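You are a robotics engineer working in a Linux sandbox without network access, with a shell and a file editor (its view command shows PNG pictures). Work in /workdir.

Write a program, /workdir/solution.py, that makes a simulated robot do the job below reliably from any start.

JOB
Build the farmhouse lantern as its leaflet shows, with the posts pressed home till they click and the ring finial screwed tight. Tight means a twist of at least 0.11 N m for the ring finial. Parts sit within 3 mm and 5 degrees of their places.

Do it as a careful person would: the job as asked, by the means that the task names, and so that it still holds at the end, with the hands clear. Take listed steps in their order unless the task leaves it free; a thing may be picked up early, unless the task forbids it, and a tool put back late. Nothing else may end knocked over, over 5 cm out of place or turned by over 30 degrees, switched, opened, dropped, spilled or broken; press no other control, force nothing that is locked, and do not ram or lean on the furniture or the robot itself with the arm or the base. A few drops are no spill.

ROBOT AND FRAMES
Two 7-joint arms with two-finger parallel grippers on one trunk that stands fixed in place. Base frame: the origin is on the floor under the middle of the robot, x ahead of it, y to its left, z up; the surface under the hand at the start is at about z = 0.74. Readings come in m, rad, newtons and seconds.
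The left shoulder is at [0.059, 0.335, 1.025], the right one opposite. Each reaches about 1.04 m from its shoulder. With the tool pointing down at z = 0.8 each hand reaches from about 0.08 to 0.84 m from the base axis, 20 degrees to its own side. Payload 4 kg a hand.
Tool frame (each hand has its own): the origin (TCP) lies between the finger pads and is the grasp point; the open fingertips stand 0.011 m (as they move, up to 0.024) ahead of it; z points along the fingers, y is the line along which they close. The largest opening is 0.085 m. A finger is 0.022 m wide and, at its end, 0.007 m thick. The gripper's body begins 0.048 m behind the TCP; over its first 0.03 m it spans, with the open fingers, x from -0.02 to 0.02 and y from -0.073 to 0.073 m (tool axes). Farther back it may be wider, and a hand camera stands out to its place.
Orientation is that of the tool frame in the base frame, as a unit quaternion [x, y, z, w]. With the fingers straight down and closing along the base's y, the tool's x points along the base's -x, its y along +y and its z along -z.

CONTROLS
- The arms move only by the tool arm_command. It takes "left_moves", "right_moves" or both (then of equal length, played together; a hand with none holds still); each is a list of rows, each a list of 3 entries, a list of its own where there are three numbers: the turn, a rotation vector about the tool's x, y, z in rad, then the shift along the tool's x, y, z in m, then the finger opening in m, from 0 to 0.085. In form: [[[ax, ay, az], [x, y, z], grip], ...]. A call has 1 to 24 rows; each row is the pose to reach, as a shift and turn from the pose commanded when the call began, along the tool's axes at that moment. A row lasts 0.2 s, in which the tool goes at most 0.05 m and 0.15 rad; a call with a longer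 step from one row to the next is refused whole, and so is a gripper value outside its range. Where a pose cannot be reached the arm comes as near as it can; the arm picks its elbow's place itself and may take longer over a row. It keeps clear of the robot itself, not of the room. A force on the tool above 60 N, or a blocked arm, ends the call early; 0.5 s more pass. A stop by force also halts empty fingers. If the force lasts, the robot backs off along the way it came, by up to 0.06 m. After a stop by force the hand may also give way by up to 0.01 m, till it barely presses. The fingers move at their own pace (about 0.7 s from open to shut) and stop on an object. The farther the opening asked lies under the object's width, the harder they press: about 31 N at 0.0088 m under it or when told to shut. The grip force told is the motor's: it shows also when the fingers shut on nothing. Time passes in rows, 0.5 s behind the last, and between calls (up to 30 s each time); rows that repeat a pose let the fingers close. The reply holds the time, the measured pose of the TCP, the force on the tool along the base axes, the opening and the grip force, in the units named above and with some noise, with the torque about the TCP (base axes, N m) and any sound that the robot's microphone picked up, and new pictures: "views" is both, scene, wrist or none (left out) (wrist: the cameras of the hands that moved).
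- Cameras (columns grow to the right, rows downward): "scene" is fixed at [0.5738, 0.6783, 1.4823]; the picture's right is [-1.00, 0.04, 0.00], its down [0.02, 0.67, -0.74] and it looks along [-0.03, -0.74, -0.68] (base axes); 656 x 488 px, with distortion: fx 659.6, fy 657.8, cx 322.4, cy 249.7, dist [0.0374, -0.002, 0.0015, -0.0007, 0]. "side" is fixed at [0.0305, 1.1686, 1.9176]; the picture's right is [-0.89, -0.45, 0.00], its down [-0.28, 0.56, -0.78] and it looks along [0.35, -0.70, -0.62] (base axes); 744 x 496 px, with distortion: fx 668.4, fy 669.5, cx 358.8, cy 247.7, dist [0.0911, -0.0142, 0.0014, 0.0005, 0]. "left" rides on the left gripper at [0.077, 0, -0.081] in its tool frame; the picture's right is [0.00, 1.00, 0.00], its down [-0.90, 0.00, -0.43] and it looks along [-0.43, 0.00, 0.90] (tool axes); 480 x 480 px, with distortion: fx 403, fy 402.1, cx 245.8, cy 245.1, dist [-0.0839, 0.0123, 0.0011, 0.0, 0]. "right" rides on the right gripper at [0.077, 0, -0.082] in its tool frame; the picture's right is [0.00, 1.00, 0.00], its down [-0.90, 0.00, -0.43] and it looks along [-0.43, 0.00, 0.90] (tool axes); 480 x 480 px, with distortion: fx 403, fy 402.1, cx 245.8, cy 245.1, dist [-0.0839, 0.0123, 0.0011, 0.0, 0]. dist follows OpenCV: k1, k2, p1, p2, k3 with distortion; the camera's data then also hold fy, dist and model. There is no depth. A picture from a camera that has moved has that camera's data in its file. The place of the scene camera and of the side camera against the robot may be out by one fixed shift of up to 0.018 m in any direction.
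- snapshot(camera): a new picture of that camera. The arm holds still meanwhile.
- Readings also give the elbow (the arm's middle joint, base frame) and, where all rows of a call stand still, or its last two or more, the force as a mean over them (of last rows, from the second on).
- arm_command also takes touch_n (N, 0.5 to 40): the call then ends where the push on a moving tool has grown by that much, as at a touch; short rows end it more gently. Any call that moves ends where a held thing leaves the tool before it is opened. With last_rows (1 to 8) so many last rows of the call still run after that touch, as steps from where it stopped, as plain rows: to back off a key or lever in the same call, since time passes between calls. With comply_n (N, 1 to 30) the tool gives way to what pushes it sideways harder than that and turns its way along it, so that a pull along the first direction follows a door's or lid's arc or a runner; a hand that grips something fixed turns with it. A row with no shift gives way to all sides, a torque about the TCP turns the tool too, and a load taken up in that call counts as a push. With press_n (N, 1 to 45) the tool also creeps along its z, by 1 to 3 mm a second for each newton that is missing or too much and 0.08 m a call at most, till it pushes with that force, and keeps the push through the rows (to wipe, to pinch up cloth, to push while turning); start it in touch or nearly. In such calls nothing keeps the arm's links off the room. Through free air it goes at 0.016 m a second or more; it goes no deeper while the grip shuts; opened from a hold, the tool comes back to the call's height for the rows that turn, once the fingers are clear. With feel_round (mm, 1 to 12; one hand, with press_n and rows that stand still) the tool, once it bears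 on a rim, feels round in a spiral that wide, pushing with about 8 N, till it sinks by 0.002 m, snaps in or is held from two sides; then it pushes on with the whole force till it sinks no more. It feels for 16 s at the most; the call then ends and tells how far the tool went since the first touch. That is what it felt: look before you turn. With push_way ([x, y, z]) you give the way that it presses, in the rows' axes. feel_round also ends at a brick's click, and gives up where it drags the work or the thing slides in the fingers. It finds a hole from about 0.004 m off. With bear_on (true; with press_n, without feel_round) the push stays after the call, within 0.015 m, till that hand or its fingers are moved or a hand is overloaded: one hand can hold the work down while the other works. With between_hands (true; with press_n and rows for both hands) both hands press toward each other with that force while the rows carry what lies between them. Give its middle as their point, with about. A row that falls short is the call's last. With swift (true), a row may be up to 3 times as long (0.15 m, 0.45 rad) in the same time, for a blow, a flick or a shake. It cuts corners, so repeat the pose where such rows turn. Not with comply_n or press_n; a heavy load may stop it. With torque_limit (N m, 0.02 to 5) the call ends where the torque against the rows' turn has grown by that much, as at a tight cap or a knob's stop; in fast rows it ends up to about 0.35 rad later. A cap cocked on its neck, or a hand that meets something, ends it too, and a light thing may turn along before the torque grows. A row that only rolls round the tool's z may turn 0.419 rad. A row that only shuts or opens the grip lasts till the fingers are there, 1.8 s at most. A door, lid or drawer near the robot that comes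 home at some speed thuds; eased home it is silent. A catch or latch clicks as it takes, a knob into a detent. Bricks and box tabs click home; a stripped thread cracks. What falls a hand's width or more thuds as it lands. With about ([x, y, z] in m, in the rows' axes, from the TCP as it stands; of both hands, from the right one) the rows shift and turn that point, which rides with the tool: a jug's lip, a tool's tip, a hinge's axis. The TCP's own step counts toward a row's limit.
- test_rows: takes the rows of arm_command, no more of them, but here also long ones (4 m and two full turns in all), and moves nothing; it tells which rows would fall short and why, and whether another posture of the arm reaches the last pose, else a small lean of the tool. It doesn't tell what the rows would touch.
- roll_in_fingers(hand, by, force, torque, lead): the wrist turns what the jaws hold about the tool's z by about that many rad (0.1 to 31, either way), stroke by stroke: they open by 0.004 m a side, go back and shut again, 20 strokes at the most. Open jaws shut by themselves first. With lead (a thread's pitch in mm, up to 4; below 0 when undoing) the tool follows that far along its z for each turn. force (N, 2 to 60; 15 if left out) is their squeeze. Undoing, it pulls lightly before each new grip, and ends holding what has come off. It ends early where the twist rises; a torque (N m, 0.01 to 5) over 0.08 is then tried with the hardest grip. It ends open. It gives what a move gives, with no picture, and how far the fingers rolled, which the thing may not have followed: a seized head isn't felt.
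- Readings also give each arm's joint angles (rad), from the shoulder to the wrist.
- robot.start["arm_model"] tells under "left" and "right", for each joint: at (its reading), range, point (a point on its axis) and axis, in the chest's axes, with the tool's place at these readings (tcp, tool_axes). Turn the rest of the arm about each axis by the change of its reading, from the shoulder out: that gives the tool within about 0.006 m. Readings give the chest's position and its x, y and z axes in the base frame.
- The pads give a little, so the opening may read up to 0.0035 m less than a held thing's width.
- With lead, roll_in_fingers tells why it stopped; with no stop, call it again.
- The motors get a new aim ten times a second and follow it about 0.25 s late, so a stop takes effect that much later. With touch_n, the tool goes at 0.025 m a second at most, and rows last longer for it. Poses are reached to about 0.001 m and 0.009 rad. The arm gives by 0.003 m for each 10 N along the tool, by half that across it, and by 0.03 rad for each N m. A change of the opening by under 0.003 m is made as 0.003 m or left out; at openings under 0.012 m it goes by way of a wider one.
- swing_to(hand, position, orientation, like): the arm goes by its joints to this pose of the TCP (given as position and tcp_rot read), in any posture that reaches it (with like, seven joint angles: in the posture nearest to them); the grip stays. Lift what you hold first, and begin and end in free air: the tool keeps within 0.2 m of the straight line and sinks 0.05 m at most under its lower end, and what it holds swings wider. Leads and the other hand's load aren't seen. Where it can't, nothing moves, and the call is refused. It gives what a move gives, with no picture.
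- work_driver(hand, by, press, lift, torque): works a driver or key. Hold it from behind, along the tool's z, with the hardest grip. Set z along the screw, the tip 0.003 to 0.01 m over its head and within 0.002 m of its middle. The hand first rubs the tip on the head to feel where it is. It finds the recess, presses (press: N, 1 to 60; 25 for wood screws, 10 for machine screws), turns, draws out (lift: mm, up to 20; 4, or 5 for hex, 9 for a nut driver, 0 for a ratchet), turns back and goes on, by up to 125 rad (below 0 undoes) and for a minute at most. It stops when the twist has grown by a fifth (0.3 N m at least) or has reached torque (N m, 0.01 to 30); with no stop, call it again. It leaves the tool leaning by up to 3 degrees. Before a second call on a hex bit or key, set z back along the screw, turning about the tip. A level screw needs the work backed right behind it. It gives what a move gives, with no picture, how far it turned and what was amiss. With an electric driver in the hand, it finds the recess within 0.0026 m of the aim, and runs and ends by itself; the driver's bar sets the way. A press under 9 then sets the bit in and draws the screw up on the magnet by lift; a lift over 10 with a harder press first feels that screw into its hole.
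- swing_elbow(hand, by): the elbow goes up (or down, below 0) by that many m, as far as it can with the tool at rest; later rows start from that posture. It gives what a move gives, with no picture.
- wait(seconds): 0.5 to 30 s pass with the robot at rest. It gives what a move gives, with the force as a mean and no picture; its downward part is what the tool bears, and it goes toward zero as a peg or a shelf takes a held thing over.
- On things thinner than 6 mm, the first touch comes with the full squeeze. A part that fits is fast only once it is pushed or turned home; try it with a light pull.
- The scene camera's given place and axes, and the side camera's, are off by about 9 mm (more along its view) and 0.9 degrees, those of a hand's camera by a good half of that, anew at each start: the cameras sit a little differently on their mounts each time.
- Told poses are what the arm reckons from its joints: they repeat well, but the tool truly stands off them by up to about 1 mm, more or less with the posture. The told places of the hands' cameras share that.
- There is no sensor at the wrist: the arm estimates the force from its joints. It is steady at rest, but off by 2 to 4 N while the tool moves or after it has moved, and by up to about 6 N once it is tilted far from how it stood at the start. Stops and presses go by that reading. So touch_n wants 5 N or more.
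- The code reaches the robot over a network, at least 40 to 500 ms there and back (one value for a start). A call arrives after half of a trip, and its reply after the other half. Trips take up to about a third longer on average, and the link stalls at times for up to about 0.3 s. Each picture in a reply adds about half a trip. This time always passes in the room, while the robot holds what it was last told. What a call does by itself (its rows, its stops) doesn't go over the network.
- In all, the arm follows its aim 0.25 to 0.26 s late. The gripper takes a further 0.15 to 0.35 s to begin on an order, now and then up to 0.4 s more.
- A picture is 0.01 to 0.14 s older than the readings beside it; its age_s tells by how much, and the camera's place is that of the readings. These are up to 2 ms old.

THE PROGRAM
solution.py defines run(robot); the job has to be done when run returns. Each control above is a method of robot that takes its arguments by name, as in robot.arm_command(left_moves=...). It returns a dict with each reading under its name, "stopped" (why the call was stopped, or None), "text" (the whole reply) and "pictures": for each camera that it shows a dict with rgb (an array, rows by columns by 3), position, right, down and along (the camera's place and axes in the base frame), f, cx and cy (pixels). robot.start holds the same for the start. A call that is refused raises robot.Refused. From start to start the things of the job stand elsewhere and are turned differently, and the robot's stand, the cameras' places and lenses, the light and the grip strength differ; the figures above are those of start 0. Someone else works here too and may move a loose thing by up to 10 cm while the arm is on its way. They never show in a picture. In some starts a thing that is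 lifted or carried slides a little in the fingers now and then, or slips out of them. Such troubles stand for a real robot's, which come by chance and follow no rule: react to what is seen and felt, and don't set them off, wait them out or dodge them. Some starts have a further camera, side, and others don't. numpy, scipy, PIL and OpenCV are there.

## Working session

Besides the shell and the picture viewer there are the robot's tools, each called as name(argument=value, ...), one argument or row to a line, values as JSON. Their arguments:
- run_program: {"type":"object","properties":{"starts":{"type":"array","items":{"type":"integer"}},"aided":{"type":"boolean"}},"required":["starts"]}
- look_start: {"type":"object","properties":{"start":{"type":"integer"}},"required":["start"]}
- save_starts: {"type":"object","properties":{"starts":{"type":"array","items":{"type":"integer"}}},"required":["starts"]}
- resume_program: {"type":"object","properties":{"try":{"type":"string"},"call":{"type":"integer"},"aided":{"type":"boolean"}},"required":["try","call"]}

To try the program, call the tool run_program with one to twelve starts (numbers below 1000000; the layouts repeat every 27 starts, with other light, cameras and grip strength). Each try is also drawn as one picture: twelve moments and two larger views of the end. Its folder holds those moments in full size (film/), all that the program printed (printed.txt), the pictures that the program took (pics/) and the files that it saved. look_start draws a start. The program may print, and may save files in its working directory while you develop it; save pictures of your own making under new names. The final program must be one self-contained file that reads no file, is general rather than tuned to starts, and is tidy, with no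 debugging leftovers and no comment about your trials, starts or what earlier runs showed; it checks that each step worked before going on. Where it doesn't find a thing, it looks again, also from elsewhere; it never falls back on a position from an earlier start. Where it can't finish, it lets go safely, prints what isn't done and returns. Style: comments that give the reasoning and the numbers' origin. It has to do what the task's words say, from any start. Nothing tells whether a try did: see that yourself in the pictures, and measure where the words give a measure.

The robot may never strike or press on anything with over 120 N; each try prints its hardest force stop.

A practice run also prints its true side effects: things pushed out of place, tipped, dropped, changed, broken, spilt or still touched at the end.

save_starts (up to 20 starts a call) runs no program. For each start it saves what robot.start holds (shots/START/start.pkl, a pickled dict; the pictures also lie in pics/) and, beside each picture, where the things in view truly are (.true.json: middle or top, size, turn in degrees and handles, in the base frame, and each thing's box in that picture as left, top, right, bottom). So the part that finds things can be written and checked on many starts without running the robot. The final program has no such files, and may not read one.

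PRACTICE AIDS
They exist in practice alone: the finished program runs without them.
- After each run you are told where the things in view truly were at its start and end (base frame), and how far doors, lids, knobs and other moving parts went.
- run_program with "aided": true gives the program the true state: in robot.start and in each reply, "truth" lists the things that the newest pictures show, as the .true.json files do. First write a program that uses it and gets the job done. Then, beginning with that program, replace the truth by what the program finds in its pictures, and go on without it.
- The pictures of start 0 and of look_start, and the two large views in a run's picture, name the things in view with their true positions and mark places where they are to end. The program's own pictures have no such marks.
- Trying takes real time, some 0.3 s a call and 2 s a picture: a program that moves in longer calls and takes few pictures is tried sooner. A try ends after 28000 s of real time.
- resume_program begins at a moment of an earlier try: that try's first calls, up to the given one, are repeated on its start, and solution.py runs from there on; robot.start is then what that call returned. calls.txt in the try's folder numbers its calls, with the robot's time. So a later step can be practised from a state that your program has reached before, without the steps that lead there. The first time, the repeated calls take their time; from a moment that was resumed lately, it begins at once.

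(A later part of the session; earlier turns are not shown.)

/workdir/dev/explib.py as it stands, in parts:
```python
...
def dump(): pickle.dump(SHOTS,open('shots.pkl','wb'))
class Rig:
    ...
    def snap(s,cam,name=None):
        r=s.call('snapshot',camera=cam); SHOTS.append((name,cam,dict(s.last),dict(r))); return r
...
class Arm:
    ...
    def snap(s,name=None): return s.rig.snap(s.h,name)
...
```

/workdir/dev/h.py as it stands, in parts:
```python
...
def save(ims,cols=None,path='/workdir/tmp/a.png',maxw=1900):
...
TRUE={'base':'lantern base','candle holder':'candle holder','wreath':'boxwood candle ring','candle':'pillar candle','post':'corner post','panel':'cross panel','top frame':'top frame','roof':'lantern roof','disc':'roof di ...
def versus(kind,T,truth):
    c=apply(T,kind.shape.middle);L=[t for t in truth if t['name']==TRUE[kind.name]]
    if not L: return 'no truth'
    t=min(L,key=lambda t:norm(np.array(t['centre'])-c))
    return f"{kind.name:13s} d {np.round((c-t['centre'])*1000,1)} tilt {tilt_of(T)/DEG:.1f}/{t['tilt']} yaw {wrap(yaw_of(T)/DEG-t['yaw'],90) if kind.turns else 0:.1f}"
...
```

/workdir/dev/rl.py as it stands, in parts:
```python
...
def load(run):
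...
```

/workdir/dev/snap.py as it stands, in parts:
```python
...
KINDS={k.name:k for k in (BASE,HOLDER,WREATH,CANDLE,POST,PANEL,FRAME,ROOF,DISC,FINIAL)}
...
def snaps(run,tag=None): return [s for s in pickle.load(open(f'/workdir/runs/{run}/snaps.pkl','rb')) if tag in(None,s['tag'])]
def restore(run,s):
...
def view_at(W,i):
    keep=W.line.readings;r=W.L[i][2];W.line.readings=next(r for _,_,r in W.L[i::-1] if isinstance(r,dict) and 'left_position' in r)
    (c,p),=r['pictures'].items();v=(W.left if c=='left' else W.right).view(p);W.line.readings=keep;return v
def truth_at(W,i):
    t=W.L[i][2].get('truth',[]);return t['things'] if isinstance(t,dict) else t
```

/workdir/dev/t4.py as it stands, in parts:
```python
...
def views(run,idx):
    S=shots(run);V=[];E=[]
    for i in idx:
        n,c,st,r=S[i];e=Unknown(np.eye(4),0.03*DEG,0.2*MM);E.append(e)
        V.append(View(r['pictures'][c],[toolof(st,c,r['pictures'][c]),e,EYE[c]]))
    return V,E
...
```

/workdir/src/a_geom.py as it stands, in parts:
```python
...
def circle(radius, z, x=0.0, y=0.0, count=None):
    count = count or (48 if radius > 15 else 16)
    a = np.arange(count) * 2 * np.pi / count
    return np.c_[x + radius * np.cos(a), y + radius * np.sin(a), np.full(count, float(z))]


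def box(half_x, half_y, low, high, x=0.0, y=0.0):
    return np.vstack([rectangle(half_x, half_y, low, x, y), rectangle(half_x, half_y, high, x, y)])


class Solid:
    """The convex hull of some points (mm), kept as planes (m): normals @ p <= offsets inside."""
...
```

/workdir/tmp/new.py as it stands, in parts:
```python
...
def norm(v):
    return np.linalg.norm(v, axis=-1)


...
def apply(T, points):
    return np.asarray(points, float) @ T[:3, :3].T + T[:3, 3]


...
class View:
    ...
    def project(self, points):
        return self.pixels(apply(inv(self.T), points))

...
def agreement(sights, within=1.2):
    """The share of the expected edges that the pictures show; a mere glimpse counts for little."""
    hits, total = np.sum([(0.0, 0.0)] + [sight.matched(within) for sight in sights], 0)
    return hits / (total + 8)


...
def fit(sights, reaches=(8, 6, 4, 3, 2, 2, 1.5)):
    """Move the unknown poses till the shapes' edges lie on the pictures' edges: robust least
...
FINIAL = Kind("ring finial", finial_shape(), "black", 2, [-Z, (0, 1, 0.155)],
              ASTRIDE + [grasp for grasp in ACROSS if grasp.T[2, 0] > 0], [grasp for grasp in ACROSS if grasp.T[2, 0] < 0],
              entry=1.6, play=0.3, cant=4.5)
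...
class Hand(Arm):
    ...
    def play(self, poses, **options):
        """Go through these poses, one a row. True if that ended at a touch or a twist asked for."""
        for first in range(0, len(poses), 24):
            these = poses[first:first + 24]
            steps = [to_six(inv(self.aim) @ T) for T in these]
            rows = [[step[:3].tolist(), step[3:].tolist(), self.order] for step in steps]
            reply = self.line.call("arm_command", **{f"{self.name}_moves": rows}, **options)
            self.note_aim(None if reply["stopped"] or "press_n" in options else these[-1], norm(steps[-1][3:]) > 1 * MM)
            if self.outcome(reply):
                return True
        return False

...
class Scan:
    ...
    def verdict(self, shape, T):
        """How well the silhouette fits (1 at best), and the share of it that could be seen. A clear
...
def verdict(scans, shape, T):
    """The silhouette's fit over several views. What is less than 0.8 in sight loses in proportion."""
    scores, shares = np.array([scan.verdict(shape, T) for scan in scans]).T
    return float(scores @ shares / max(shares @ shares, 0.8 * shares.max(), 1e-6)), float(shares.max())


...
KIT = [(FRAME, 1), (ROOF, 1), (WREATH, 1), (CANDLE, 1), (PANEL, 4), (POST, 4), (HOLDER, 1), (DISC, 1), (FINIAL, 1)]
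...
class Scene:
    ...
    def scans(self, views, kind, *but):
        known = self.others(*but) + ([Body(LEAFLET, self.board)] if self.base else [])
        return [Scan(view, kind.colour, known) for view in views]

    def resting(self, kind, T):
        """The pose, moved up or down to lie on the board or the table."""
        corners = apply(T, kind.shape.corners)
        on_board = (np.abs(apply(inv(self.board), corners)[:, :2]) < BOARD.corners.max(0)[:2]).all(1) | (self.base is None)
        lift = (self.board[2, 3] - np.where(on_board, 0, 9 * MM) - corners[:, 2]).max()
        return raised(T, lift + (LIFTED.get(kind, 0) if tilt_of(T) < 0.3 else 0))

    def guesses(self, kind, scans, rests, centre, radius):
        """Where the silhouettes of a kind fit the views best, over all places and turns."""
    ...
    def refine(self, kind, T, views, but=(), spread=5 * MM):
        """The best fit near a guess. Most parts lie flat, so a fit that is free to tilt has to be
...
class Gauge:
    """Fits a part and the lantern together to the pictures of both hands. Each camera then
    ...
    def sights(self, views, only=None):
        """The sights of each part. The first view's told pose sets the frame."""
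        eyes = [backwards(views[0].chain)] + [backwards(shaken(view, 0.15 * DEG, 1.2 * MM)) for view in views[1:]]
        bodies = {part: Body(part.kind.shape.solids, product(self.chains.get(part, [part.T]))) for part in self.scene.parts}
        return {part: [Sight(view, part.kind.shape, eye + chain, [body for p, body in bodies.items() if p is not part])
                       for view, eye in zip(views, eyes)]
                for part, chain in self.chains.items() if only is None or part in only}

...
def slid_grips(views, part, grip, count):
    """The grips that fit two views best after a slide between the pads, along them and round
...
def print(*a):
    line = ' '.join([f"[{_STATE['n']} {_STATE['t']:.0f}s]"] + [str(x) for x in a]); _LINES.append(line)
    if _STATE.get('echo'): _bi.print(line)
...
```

```bash
cd /workdir; cat > dev/s8.py <<'E'
exec(open('/workdir/dev/snap.py').read())
def held_views(W,s):
    n=s['n'];L=W.L
    if L[n][0]=='snapshot' and L[n-1][0]=='snapshot' and not s.get('old'): return [view_at(W,n-1),view_at(W,n)],n
    if n+2<len(L) and L[n+2][0]=='snapshot': return [view_at(W,n+1),view_at(W,n+2)],n+2
    return None,n
if __name__=='__main__':
  kinds=sys.argv[1].split(',')
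  for run in sys.argv[2:]:
    for s in snaps(run,'held'):
        if s['parts'][s['part']][0] not in kinds: continue
        s['old']=run<'022'
        W=restore(run,s);part=W.part;views,n=held_views(W,s)
        if not views: continue
        tool=views[0].chain[0];tr=truth_at(W,n)
        def g(local,reach):
            G=Gauge(W.scene,W.seat,part,(tool,local));S=G.sights(views);own=S.pop(part);rest=sum(S.values(),[])
            if reach<4: fit(rest,(7,5,3))
            fit(rest+own,np.geomspace(reach,1.5,7));G.agreement=agreement(own);return G
        G=[g(part.local,2.5),g(part.local,7)];G+=[max([g(c,4) for c in slid_grips(views,part,part.local,5)],key=lambda x:x.agreement)]
        def err(x):
            c=apply(tool@x.grip,part.kind.shape.middle);L=[t for t in tr if t['name']==TRUE[part.kind.name]]
            return min([norm(c-t['centre'])*1000 for t in L] or [np.nan])
        print(run[:3],run[-3:],n,part.kind.name[-6:],' | '.join(f"{x.agreement:.2f} d{norm(apply(x.grip,part.kind.shape.corners)-apply(part.local,part.kind.shape.corners)).max()*1000:.1f} e{err(x):.1f}" for x in G),flush=True)
E
export OMP_NUM_THREADS=1; (python3 dev/s8.py "candle holder" 021_start{109,111,115,116,120,124,126,133} > tmp/o1.txt 2>&1 &); python3 dev/s8.py "candle holder" 022_start{109,111,116,120,124,133} > tmp/o2.txt 2>&1; sleep 5; cat tmp/o1.txt tmp/o2.txt
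```

```text
021 109 38 holder 0.70 d0.5 e0.9 | 0.70 d0.4 e0.9 | 0.71 d0.5 e1.0
021 109 44 holder 0.62 d1.0 e0.9 | 0.61 d1.0 e0.9 | 0.63 d6.3 e4.5
021 111 32 holder 0.78 d1.2 e1.9 | 0.78 d1.2 e1.9 | 0.78 d1.2 e1.9
021 111 38 holder 0.64 d0.2 e1.9 | 0.64 d0.1 e1.8 | 0.64 d0.2 e1.9
021 115 30 holder 0.70 d0.3 e0.3 | 0.70 d0.3 e0.3 | 0.70 d0.3 e0.3
021 115 36 holder 0.63 d0.2 e0.2 | 0.63 d0.2 e0.2 | 0.54 d3.1 e2.7
021 116 39 holder 0.69 d0.4 e1.0 | 0.69 d0.4 e1.0 | 0.54 d29.2 e29.3
021 116 45 holder 0.64 d1.6 e0.8 | 0.64 d2.0 e1.0 | 0.64 d5.4 e3.3
021 120 39 holder 0.66 d0.6 e0.7 | 0.64 d0.6 e0.8 | 0.65 d0.6 e0.7
021 120 45 holder 0.54 d0.1 e0.9 | 0.54 d0.1 e0.9 | 0.59 d5.9 e4.1
021 124 39 holder 0.58 d0.8 e1.7 | 0.58 d0.8 e1.7 | 0.43 d30.1 e30.0
021 124 45 holder 0.48 d0.5 e1.2 | 0.56 d3.0 e3.5 | 0.57 d3.4 e3.6
021 126 32 holder 0.75 d0.3 e0.8 | 0.75 d0.4 e0.8 | 0.76 d0.4 e0.8
021 126 38 holder 0.60 d0.2 e0.6 | 0.61 d0.2 e0.6 | 0.61 d0.2 e0.6
021 133 36 holder 0.70 d0.4 e0.8 | 0.70 d0.4 e0.8 | 0.51 d30.1 e27.7
021 133 42 holder 0.65 d2.0 e1.8 | 0.65 d2.0 e1.8 | 0.66 d5.5 e4.5
022 109 38 holder 0.70 d0.6 e1.0 | 0.70 d0.6 e1.0 | 0.70 d0.6 e1.0
022 109 44 holder 0.61 d1.0 e0.6 | 0.62 d1.0 e0.6 | 0.62 d6.3 e3.2
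022 111 32 holder 0.76 d1.2 e1.1 | 0.76 d1.2 e1.1 | 0.76 d1.2 e1.1
022 111 38 holder 0.65 d0.4 e1.8 | 0.64 d0.4 e1.8 | 0.65 d0.4 e1.8
022 116 38 holder 0.71 d0.7 e1.2 | 0.71 d0.7 e1.2 | 0.53 d31.0 e29.9
022 116 44 holder 0.62 d1.4 e1.2 | 0.65 d2.4 e1.8 | 0.62 d1.0 e1.0
022 116 49 holder 0.77 d3.7 e1.0 | 0.77 d3.7 e1.0 | 0.78 d4.3 e1.1
022 120 39 holder 0.64 d0.8 e0.5 | 0.64 d0.8 e0.5 | 0.64 d0.8 e0.5
022 120 45 holder 0.58 d0.2 e0.5 | 0.58 d0.2 e0.5 | 0.58 d0.2 e0.5
022 124 53 holder 0.58 d0.8 e1.1 | 0.58 d0.8 e1.1 | 0.40 d30.9 e28.9
022 124 59 holder 0.48 d0.4 e1.2 | 0.50 d3.6 e4.1 | 0.49 d3.7 e4.1
022 124 65 holder 0.38 d2.5 e2.1 | 0.38 d2.3 e2.2 | 0.63 d5.3 e0.5
022 124 113 holder 0.62 d0.7 e0.9 | 0.62 d0.7 e0.9 | 0.62 d0.7 e0.9
022 124 119 holder 0.54 d1.1 e0.4 | 0.56 d3.6 e2.4 | 0.66 d5.5 e3.6
022 124 125 holder 0.36 d2.7 e3.5 | 0.44 d5.2 e2.2 | 0.72 d9.2 e1.2
022 124 172 holder 0.76 d0.7 e0.7 | 0.76 d0.7 e0.7 | 0.76 d0.7 e0.7
022 124 178 holder 0.81 d2.7 e1.7 | 0.81 d2.7 e1.7 | 0.81 d2.7 e1.7
022 133 36 holder 0.70 d0.8 e0.6 | 0.70 d0.8 e0.7 | 0.53 d29.6 e28.2
022 133 42 holder 0.64 d1.4 e1.1 | 0.64 d1.6 e1.1 | 0.57 d6.7 e4.5
```

```bash
cd /workdir; dev/lg 022_start124 0 26 150; cat > dev/s9.py <<'E'
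exec(open('/workdir/dev/snap.py').read())
run=sys.argv[1];kind=KINDS[sys.argv[2]]
s=snaps(run)[0];W=restore(run,s);sc=W.scene
idx=[i for i in range(1,s['n']) if W.L[i][0]=='snapshot'];print(idx)
order=[k for k,_ in KIT];sc.parts=[p for p in sc.parts if p is sc.base or order.index(p.kind)<order.index(kind)]
ims=[]
for lot in eval(sys.argv[3]):
    views=[view_at(W,i) for i in lot];scans=sc.scans(views,kind);tr=truth_at(W,lot[0])+truth_at(W,lot[-1])+truth_at(W,lot[1])
    for T in sc.guesses(kind,scans,kind.rests[:1],sc.board[:3,3],0.65)[:5]:
        v0=verdict(scans,kind.shape,T)[0]
        T,e=sc.refine(kind,sc.resting(kind,T),views)
        print(f'{v0:.2f} edges {e:.2f}',np.round(verdict(scans,kind.shape,T),2),[tuple(np.round(x.verdict(kind.shape,T),2).tolist()) for x in scans],versus(kind,T,tr))
    ims+=[v.picture['rgb'] for v in views]+[np.dstack([(127+127*x.signs).astype(np.uint8)]*3) for x in scans]
save(ims,3,maxw=1450)
E
OMP_NUM_THREADS=1 python3 dev/s9.py 022_start124 candle "[[2,4,6]]"
```

```text
[6 20s] seek base 1 4.0s vs truth [1.7 3.7 4.1] tilt 1.2/0
[19 63s] calibrate 1.00 vs truth [-0.3  0.2 -0.6] tilt 0.0/0 yaw -0.02
[19 63s] seek top frame 1 2.3s vs truth [-0.7  0.1 -0.7] tilt 8.1/8
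[19 63s] seek roof 1 2.2s vs truth [-0.4  0.4 -0.8] tilt 0.0/0
[19 63s] seek wreath 1 0.3s vs truth [-0.1  0.2 -0.6] tilt 0.0/0
[19 63s] seek candle 1 1.2s vs truth [-243.2  182.4   -2.1] tilt 9.9/0
[19 63s] seek panel 4 3.6s vs truth [ 0.2  0.4 -0.4] tilt 0.1/0; vs truth [ 0.4  0.4 -0.6] tilt 0.2/0; vs truth [ 0.1  0.9 -0.2] tilt 0.2/0; vs truth 
[19 63s] seek post 3 2.8s vs truth [ 0.3 -0.2 -1.7] tilt 0.1/0; vs truth [ 0.1 -0.2 -1.6] tilt 0.0/0; vs truth [-0.3 -0.2 -1.6] tilt 0.0/0
[19 63s] seek candle holder 1 1.1s vs truth [-1.   0.2  2.8] tilt 14.4/19
[19 63s] seek disc 0 0.7s 
[19 63s] seek ring finial 1 1.9s vs truth [ 0.2  0.2 -0.8] tilt 0.0/0
[26 92s] seek post 1 4.9s vs truth [ 0.1 -0.4 -1.7] tilt 0.0/0
[26 92s] seek disc 0 0.8s 
[2, 4, 6, 9, 12, 15, 19, 21, 24, 26, 28, 30, 32, 34, 37]
0.43 edges 0.55 [0.64 1.  ] [(0.0, 0.0), (0.28, 0.78), (0.81, 1.0)] candle        d [-243.2  182.4   -2.1] tilt 9.9/0 yaw 0.0
0.24 edges 0.23 [0.21 0.95] [(0.0, 0.0), (0.47, 0.94), (-0.06, 0.95)] candle        d [-237.2  145.9   -0.6] tilt 0.0/0 yaw 0.0
0.54 edges 0.78 [0.53 0.62] [(0.01, 0.01), (0.4, 0.62), (0.05, 0.25)] candle        d [ 0.4  0.2 -0.9] tilt 0.0/0 yaw 0.0
0.44 edges 0.46 [0.43 1.  ] [(0.0, 0.0), (0.06, 0.26), (0.44, 1.0)] candle        d [-81.  242.5  -0.6] tilt 0.0/0 yaw 0.0
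0.37 edges 0.37 [0.37 1.  ] [(0.0, 0.0), (0.06, 0.26), (0.38, 1.0)] candle        d [-159.8  241.6   -0.6] tilt 0.0/0 yaw 0.0
```

View /workdir/tmp/a.png

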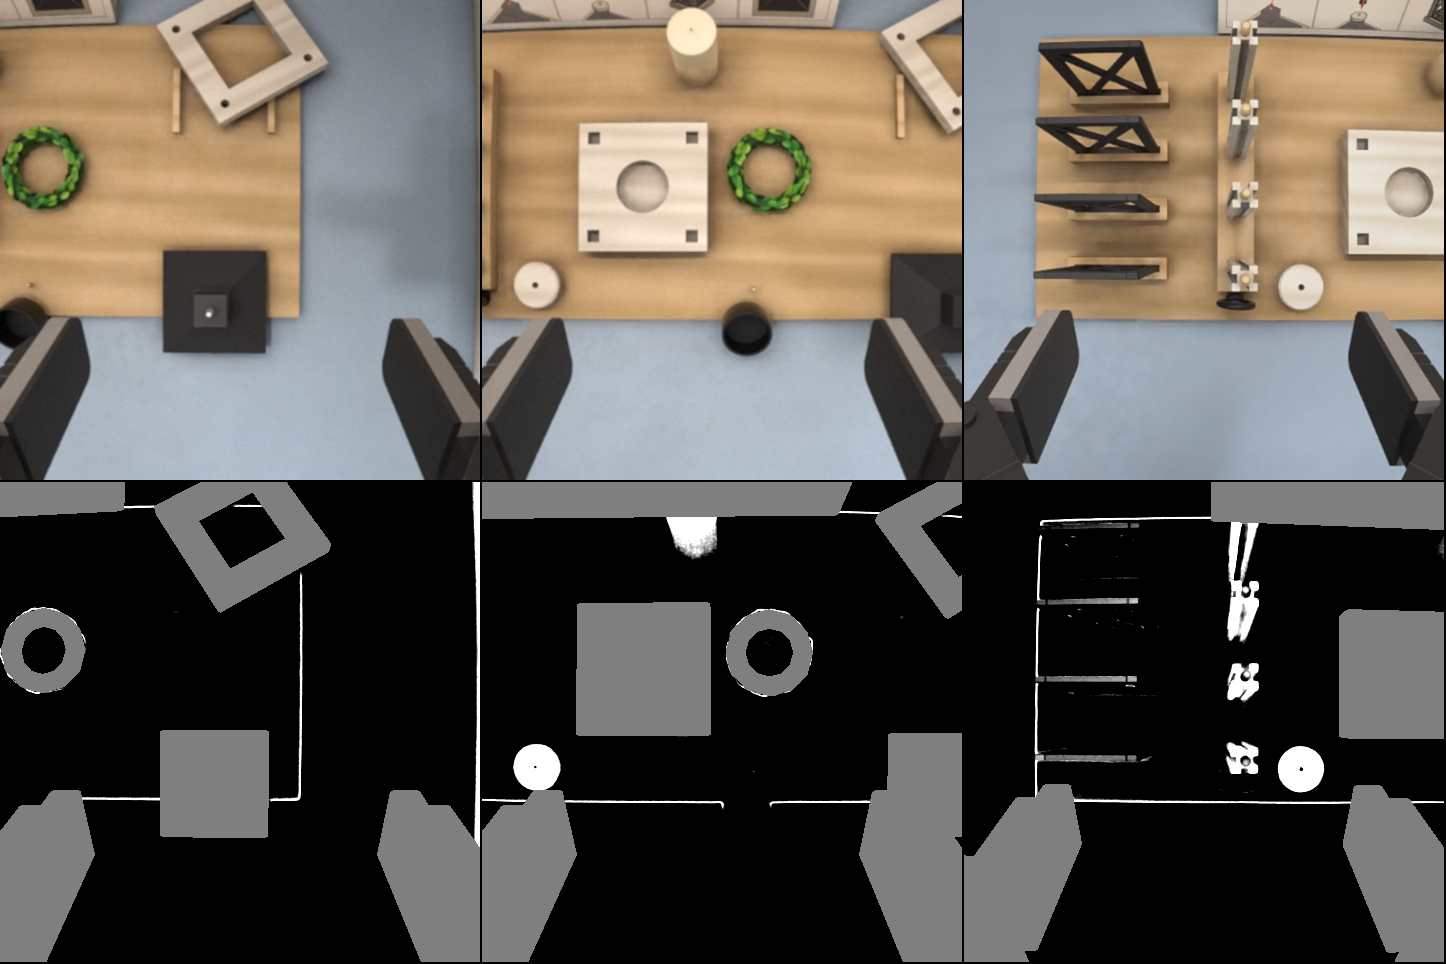

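```bash
cd /workdir; cat > dev/s10.py <<'E'
exec(open('/workdir/dev/snap.py').read())
# scores of true and false candidates in the first lot, nothing accounted for but larger kinds
out=[]
for run in sys.argv[2:]:
    s=snaps(run)[0];W=restore(run,s);sc=W.scene;allp=list(sc.parts)
    idx=[i for i in range(1,s['n']) if W.L[i][0]=='snapshot'][:3];views=[view_at(W,i) for i in idx]
    tr=sum((truth_at(W,i) for i in range(0,s['n']) if isinstance(W.L[i][2],dict)),[])
    order=[k for k,_ in KIT]
    for kind,count in KIT:
        sc.parts=[p for p in allp if p is sc.base or (order.index(p.kind)<order.index(kind) and min(norm(p.middle-t['centre']) for t in tr if t['name']==TRUE[p.kind.name])<0.01)]
        scans=sc.scans(views,kind)
        for T in sc.guesses(kind,scans,kind.rests if kind is FINIAL else kind.rests[:1],sc.board[:3,3],0.65)[:2*count+3]:
            T,e=sc.refine(kind,sc.resting(kind,T),views);v=verdict(scans,kind.shape,T)
            d=min(norm(apply(T,kind.shape.middle)-t['centre']) for t in tr if t['name']==TRUE[kind.name])*1000
            out.append((run,kind.name,d,v[0],e,v[1]))
pickle.dump(out,open(sys.argv[1],'wb'))
E
export OMP_NUM_THREADS=1; (python3 dev/s10.py tmp/c1.pkl 021_start{109,111,115,116,120,124,126} > tmp/o1.txt 2>&1 &); python3 dev/s10.py tmp/c2.pkl 022_start{109,111,116,120,124,133} 021_start133 > tmp/o2.txt 2>&1; sleep 15; cat tmp/o1.txt tmp/o2.txt; python3 - <<'E'
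import pickle,numpy as np
C=pickle.load(open('/workdir/tmp/c1.pkl','rb'))+pickle.load(open('/workdir/tmp/c2.pkl','rb'))
for k in dict.fromkeys(c[1] for c in C):
    best={}
    T=sorted({(round(c[3],2),round(c[4],2)) for c in C if c[1]==k and c[2]<4},key=sum);N=sorted([(round(c[3],2),round(c[4],2),int(c[2])) for c in C if c[1]==k and 4<=c[2]<25],key=lambda x:-x[0]-x[1]);F=sorted([(round(c[3],2),round(c[4],2)) for c in C if c[1]==k and c[2]>=25],key=lambda x:-sum(x))
    f=lambda L:' '.join('/'.join(str(float(y)) for y in x) for x in L)
    print(k,len(T),'\n  true low',f(T[:7]),'median',f([T[len(T)//2]]),'\n  near',f(N[:5]),'\n  false',f(F[:6]))
E
```

```text
top frame 8 
  true low 0.93/0.88 0.94/0.88 0.9/0.92 0.89/0.93 0.92/0.92 0.9/0.95 0.91/0.97 median 0.92/0.92 
  near 0.9/0.84/7.0 0.9/0.83/7.0 0.88/0.81/7.0 0.88/0.8/7.0 0.64/0.97/5.0 
  false 0.33/0.46 0.24/0.54 0.32/0.44 0.32/0.44 0.33/0.43 0.24/0.51
roof 12 
  true low 0.92/0.79 0.9/0.83 0.94/0.79 0.91/0.83 0.92/0.82 0.94/0.8 0.94/0.81 median 0.94/0.81 
  near 0.55/0.79/6.0 0.81/0.45/5.0 0.62/0.59/12.0 0.76/0.41/6.0 0.66/0.5/12.0 
  false 0.48/0.58 0.48/0.58 0.41/0.52 0.41/0.52 0.53/0.39 0.5/0.41
wreath 6 
  true low 0.88/0.91 0.87/0.92 0.89/0.91 0.88/0.92 0.89/0.92 0.9/0.92 median 0.88/0.92 
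  near  
  false 
candle 13 
  true low 0.7/0.6 0.53/0.78 0.54/0.77 0.71/0.75 0.65/0.88 0.65/0.9 0.69/0.88 median 0.69/0.88 
  near 0.53/0.43/6.0 0.51/0.39/12.0 
  false 0.6/0.69 0.67/0.61 0.64/0.55 0.58/0.6 0.6/0.55 0.58/0.55
panel 51 
  true low 0.52/0.61 0.57/0.6 0.71/0.53 0.67/0.64 0.73/0.59 0.73/0.6 0.76/0.57 median 0.7/0.76 
  near 0.35/0.41/20.0 0.08/0.65/4.0 0.31/0.4/18.0 0.04/0.65/5.0 
  false 0.43/0.58 0.53/0.48 0.4/0.59 0.31/0.63 0.48/0.45 0.33/0.53
post 57 
  true low 0.45/0.78 0.54/0.71 0.5/0.78 0.55/0.73 0.62/0.72 0.6/0.75 0.63/0.73 median 0.74/0.82 
  near 0.65/0.9/4.0 0.63/0.88/7.0 0.62/0.86/6.0 0.61/0.86/6.0 0.68/0.72/4.0 
  false 0.57/0.32 0.6/0.25 0.6/0.24 0.61/0.23 0.22/0.59 0.54/0.18
candle holder 24 
  true low 0.79/0.54 0.79/0.55 0.76/0.61 0.77/0.61 0.77/0.69 0.77/0.71 0.81/0.7 median 0.81/0.81 
  near 0.77/0.64/4.0 0.56/0.64/8.0 0.56/0.63/8.0 0.59/0.45/8.0 0.58/0.41/6.0 
  false 0.3/0.6 0.3/0.59 0.3/0.59 0.38/0.48 0.37/0.46 0.23/0.46
disc 12 
  true low 0.87/0.64 0.86/0.66 0.77/0.78 0.94/0.75 0.95/0.76 0.95/0.78 0.95/0.79 median 0.95/0.79 
  near  
  false 0.54/0.33 0.37/0.5 0.39/0.48 0.41/0.36 0.4/0.36 0.25/0.43
ring finial 12 
  true low 0.79/0.71 0.79/0.75 0.67/0.94 0.68/0.94 0.69/0.95 0.73/0.91 0.71/0.94 median 0.71/0.94 
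  near 0.76/0.9/4.0 0.76/0.9/4.0 0.48/0.76/12.0 0.48/0.74/12.0 0.41/0.72/8.0 
  false 0.54/0.55 0.52/0.54 0.4/0.58 0.47/0.48 0.44/0.5 0.51/0.42
```

```bash
cd /workdir; cat > dev/s11.py <<'E'
exec(open('/workdir/dev/snap.py').read())
def over(W,i,solids,crop,scale=4):
    v=view_at(W,i);im=cv2.resize(v.picture['rgb'],None,fx=scale,fy=scale,interpolation=cv2.INTER_CUBIC)
    P=np.vstack([v.project(apply(W.scene.board,s.corners)) for s in solids])
    for p in P: cv2.circle(im,tuple(np.round((p+.5)*scale-.5).astype(int)),1,(255,0,0),-1)
    c=P.mean(0).astype(int);lo=np.maximum(c-crop,0)*scale;hi=(c+crop)*scale
    return im[lo[1]:hi[1],lo[0]:hi[0]]
peg=[Solid(circle(2.5,0,-130,-118,count=6) if False else circle(2.5,0,count=6)+[-130,-118,0],circle(2.5,10,count=6)+[-130,-118,0])]
rails=[Solid(box(35,4,0,8,75,y)) for y in (-281,-389)]
ims=[]
W=restore('022_start116',snaps('022_start116','check')[-1]);ims+=[over(W,i,peg,30,6) for i in (585,605,607)]
for r in ('022_start124','022_start120','022_start111'):
    W=restore(r,snaps(r)[0]);ims+=[over(W,2,rails,75,3)]
save(ims,3)
E
OMP_NUM_THREADS=1 python3 dev/s11.py; grep -n -A5 "^def box\|^def circle" src/a_geom.py
```

```text
140:def circle(radius, z, x=0.0, y=0.0, count=None):
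141-    count = count or (48 if radius > 15 else 16)
142-    a = np.arange(count) * 2 * np.pi / count
143-    return np.c_[x + radius * np.cos(a), y + radius * np.sin(a), np.full(count, float(z))]
144-
145-
146:def box(half_x, half_y, low, high, x=0.0, y=0.0):
147-    return np.vstack([rectangle(half_x, half_y, low, x, y), rectangle(half_x, half_y, high, x, y)])
148-
149-
150-class Solid:
151-    """The convex hull of some points (mm), kept as planes (m): normals @ p <= offsets inside."""
```

View /workdir/tmp/a.png

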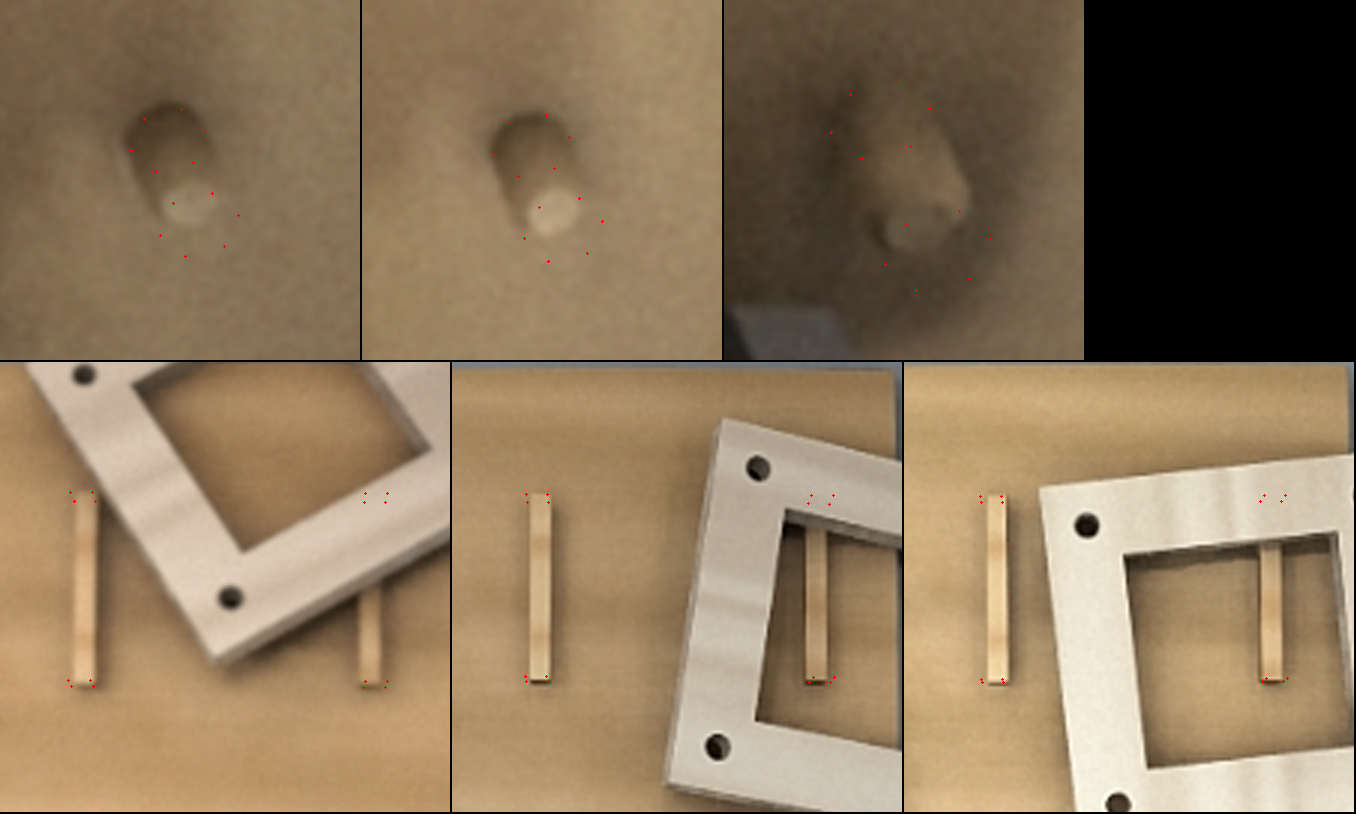

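```bash
cd /workdir; dev/lg 022_start116 350 425 170 | grep -v "viewpoint\|swing_to\|refine" | sed 's/gauge_held panel//;s/arm_command //' | cut -c1-150; for r in 109 111 116 120 124 133; do awk '/done:/{print n, $0; n=0} / sink /{n++}' runs/022_start$r/log.txt | awk '{printf "%s ", $1}'; echo; done
```

```text
[350 631s]  agree 0.82 lantern 0.86 slid [ 0.46  0.07 -0.36  0.07  0.07  0.25] base [-0.04 -0.25 -0.06  0.3 ] 1.9s
[350 631s] align feet [  1.05   1.04 200.56] turn [0.7  0.01 0.38] vs truth [0.4 0.5 0.4] tilt 0.7/1
[356 640s]  agree 0.86 lantern 0.87 slid [ 0.15  0.1   0.39  0.1  -0.23  0.46] base [ 0.01 -0.22 -0.2  -0.54] 2.0s
[356 640s] align feet [  0.37  -0.34 133.83] turn [ 0.01 -0.15 -0.37] vs truth [ 1.3  0.7 -1.4] tilt 0.1/1
[359 646s] left stopped in row 2 (left hand)F [-0.9, 0.7, 0.8]
[359 646s] sink feet [  0.43  -0.68 129.83] turn [ 0.13 -0.09  0.1 ]
[361 646s]  agree 0.86 lantern 0.88 slid [ 0.25 -0.22 -0.17  0.15  0.2  -0.36] base [-0.03  0.17 -0.06  0.22] 2.1s
[361 646s] align feet [ -0.23  -0.53 130.18] turn [-0.11  0.12  0.35] vs truth [ 1.   1.1 -0.9] tilt 0.2/1
[365 653s] left stopped in row 2 (left hand)F [0.0, 0.6, 0.9]
[365 653s] sink feet [  0.19   0.25 129.7 ] turn [ 0.24 -0.1   0.32]
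[367 653s]  agree 0.85 lantern 0.87 slid [ 0.18  0.02 -0.    0.05  0.09 -0.12] base [0.03 0.14 0.2  0.06] 2.2s
[367 653s] align feet [  0.14   0.39 129.78] turn [0.28 0.06 0.35] vs truth [ 1.1  0.7 -0.4] tilt 0.3/1
[371 660s] left stopped in row 2 (left hand)F [0.7, 1.1, 1.6]
[371 660s] sink feet [ -0.14   0.37 130.31] turn [-0.19  0.08  0.12]
[373 660s]  agree 0.85 lantern 0.88 slid [-0.27 -0.09 -0.04 -0.02 -0.13  0.2 ] base [-0.03  0.09 -0.07  0.16] 2.0s
[373 660s] align feet [ -0.43  -0.24 130.31] turn [-0.3  -0.18  0.12] vs truth [ 1.3  0.7 -0.7] tilt 0.3/1
[377 668s] left stopped in row 2 (left hand)F [-0.7, 0.9, 1.6]
[377 668s] sink feet [  0.15   0.19 129.84] turn [0.17 0.05 0.15]
[379 668s]  agree 0.87 lantern 0.87 slid [ 0.06 -0.01  0.23 -0.01 -0.05  0.07] base [ 0.02 -0.3  -0.03 -0.23] 1.8s
[379 668s] align feet [  0.47   0.45 129.73] turn [ 0.18  0.16 -0.07] vs truth [ 1.3  0.8 -1.2] tilt 0.2/0
[383 675s] left stopped in row 2 (left hand)F [-0.9, 0.2, 1.6]
[383 675s] sink feet [  0.57  -0.17 128.73] turn [ 0.18 -0.08  0.02]
[385 675s]  agree 0.86 lantern 0.87 slid [ 0.1  -1.04 -0.26  0.15  0.19 -0.42] base [0.02 0.05 0.07 0.05] 1.8s
[385 675s] align feet [ -1.83  -0.51 129.86] turn [-0.85 -0.06  0.26] vs truth [ 1.2  0.4 -0.8] tilt 0.9/1
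[389 682s] left stopped in row 2 (left hand)F [0.0, 0.6, 1.7]
[389 682s] sink feet [  0.34   0.12 130.08] turn [-0.04 -0.02 -0.08]
[391 682s]  agree 0.85 lantern 0.88 slid [-0.17 -0.1  -0.03  0.18 -0.15  0.05] base [-0.02  0.04  0.11 -0.11] 1.8s
[391 682s] align feet [  0.23  -0.35 130.04] turn [-0.16 -0.18 -0.07] vs truth [ 0.6  0.7 -0.9] tilt 0.2/1
[395 689s] left stopped in row 2 (left hand)F [-2.0, 0.9, 0.9]
[395 689s] sink feet [ -0.41  -0.51 128.74] turn [-0.04 -0.16 -0.19]
[397 689s]  agree 0.86 lantern 0.88 slid [ 0.22 -0.51 -0.   -0.03  0.18 -0.23] base [-0.02 -0.19 -0.17  0.01] 1.8s
[397 689s] align feet [ -1.5    0.22 129.37] turn [-0.54  0.06 -0.12] vs truth [ 1.1  0.7 -0.1] tilt 0.6/1
[401 696s] left stopped in row 2 (left hand)F [-0.1, 1.4, 0.9]
[401 696s] sink feet [ -0.36   0.07 129.61] turn [-0.09  0.16  0.02]
[401 696s] panel 3: the panel doesn't go in
[409 724s] follow_lantern True vs truth [ 1.  -0.5 -0.9] tilt 0.0/0 0.3s
[412 730s]  agree 0.88 lantern 0.86 slid [-0.44 -0.39  0.1   0.25 -0.22  0.18] base [ 0.05 -0.85  0.14  0.36] 1.9s
[412 730s] align feet [ -0.15  -0.56 206.59] turn [-0.61 -0.24 -0.2 ] vs truth [ 0.7  0.5 -1. ] tilt 0.7/1
[418 738s]  agree 0.88 lantern 0.87 slid [ 0.29  0.09 -0.14 -0.49  0.09  0.99] base [ 0.05 -0.4   0.28 -1.18] 1.9s
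[418 738s] align feet [  1.07   1.05 133.92] turn [0.31 0.37 0.48] vs truth [ 0.5  1.2 -2.6] tilt 0.5/0
[421 745s] left stopped in row 2 (left hand)F [-1.7, 0.9, 2.4]
[421 745s] sink feet [ -0.15  -0.77 128.83] turn [ 0.08 -0.02 -0.04]
[423 745s]  agree 0.89 lantern 0.87 slid [ 0.35 -0.38 -0.08  0.27  0.22 -0.59] base [-0.03  0.63 -0.46  1.38] 1.9s
[423 745s] align feet [ -1.58   0.36 127.77] turn [-0.33  0.3   0.16] vs truth [ 1.2  0.4 -0.9] tilt 0.4/1
[26 1 1 0 2 0 1 0 1 0 1 0 1 0 1 4 2 1 1 1 1 1 
[19 1 1 0 1 0 1 0 1 0 2 0 1 0 1 7 1 1 1 1 1 1 
[26 2 1 0 1 0 1 0 1 0 2 0 1 0 1 1 13 2 1 1 1 1 
[23 1 1 0 1 1 0 1 0 1 0 1 0 2 1 1 1 1 1 1 0 
[39 4 1 0 6 0 1 0 1 0 1 0 1 0 2 1 1 1 1 1 1 1 
[24 1 1 0 1 0 1 0 1 0 1 0 1 0 1 1 1 1 1 1 1 1 
```

```bash
cd /workdir; ls; wc -l src/*.py dev/*.py; cat build.sh
```

```text
build.sh
dev
old
pics
runs
shots
solution.py
src
start0
tmp
   292 src/a_geom.py
   243 src/b_view.py
   218 src/c_parts.py
   317 src/d_arm.py
   116 src/e_find.py
   254 src/f_scene.py
   259 src/g_plan.py
   142 src/h_align.py
   398 src/i_work.py
   313 src/j_job.py
    20 dev/c1.py
    10 dev/collect.py
    22 dev/d1.py
    94 dev/explib.py
    41 dev/h.py
    23 dev/lay.py
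    15 dev/m2.py
    26 dev/m3.py
    15 dev/m4.py
    74 dev/mock.py
    15 dev/mont.py
    13 dev/p1.py
     9 dev/pp.py
    20 dev/ref.py
    27 dev/replay.py
    18 dev/rl.py
    24 dev/s1.py
    16 dev/s10.py
    14 dev/s11.py
    11 dev/s2.py
     8 dev/s3.py
     9 dev/s4.py
    16 dev/s5.py
    14 dev/s6.py
    13 dev/s7.py
    24 dev/s8.py
    14 dev/s9.py
     8 dev/show.py
    12 dev/show1.py
    27 dev/snap.py
    21 dev/snapcode.py
    24 dev/t1.py
    16 dev/t2.py
    33 dev/t3.py
    39 dev/t4.py
    28 dev/t5.py
    32 dev/t6.py
    51 dev/t7.py
    26 dev/t8.py
    15 dev/t9.py
    12 dev/w1.py
    99 dev/wrap.py
    33 dev/x1.py
  3633 total
#!/bin/bash
# build.sh [dev [extra files]]: joins the modules into solution.py
cd /workdir
cat src/[a-z]_*.py > tmp/new.py
if [ "$1" = dev ]; then shift; cat dev/wrap.py "$@" >> tmp/new.py; fi
python3 -m py_compile tmp/new.py && cp tmp/new.py solution.py && wc -l solution.py
```

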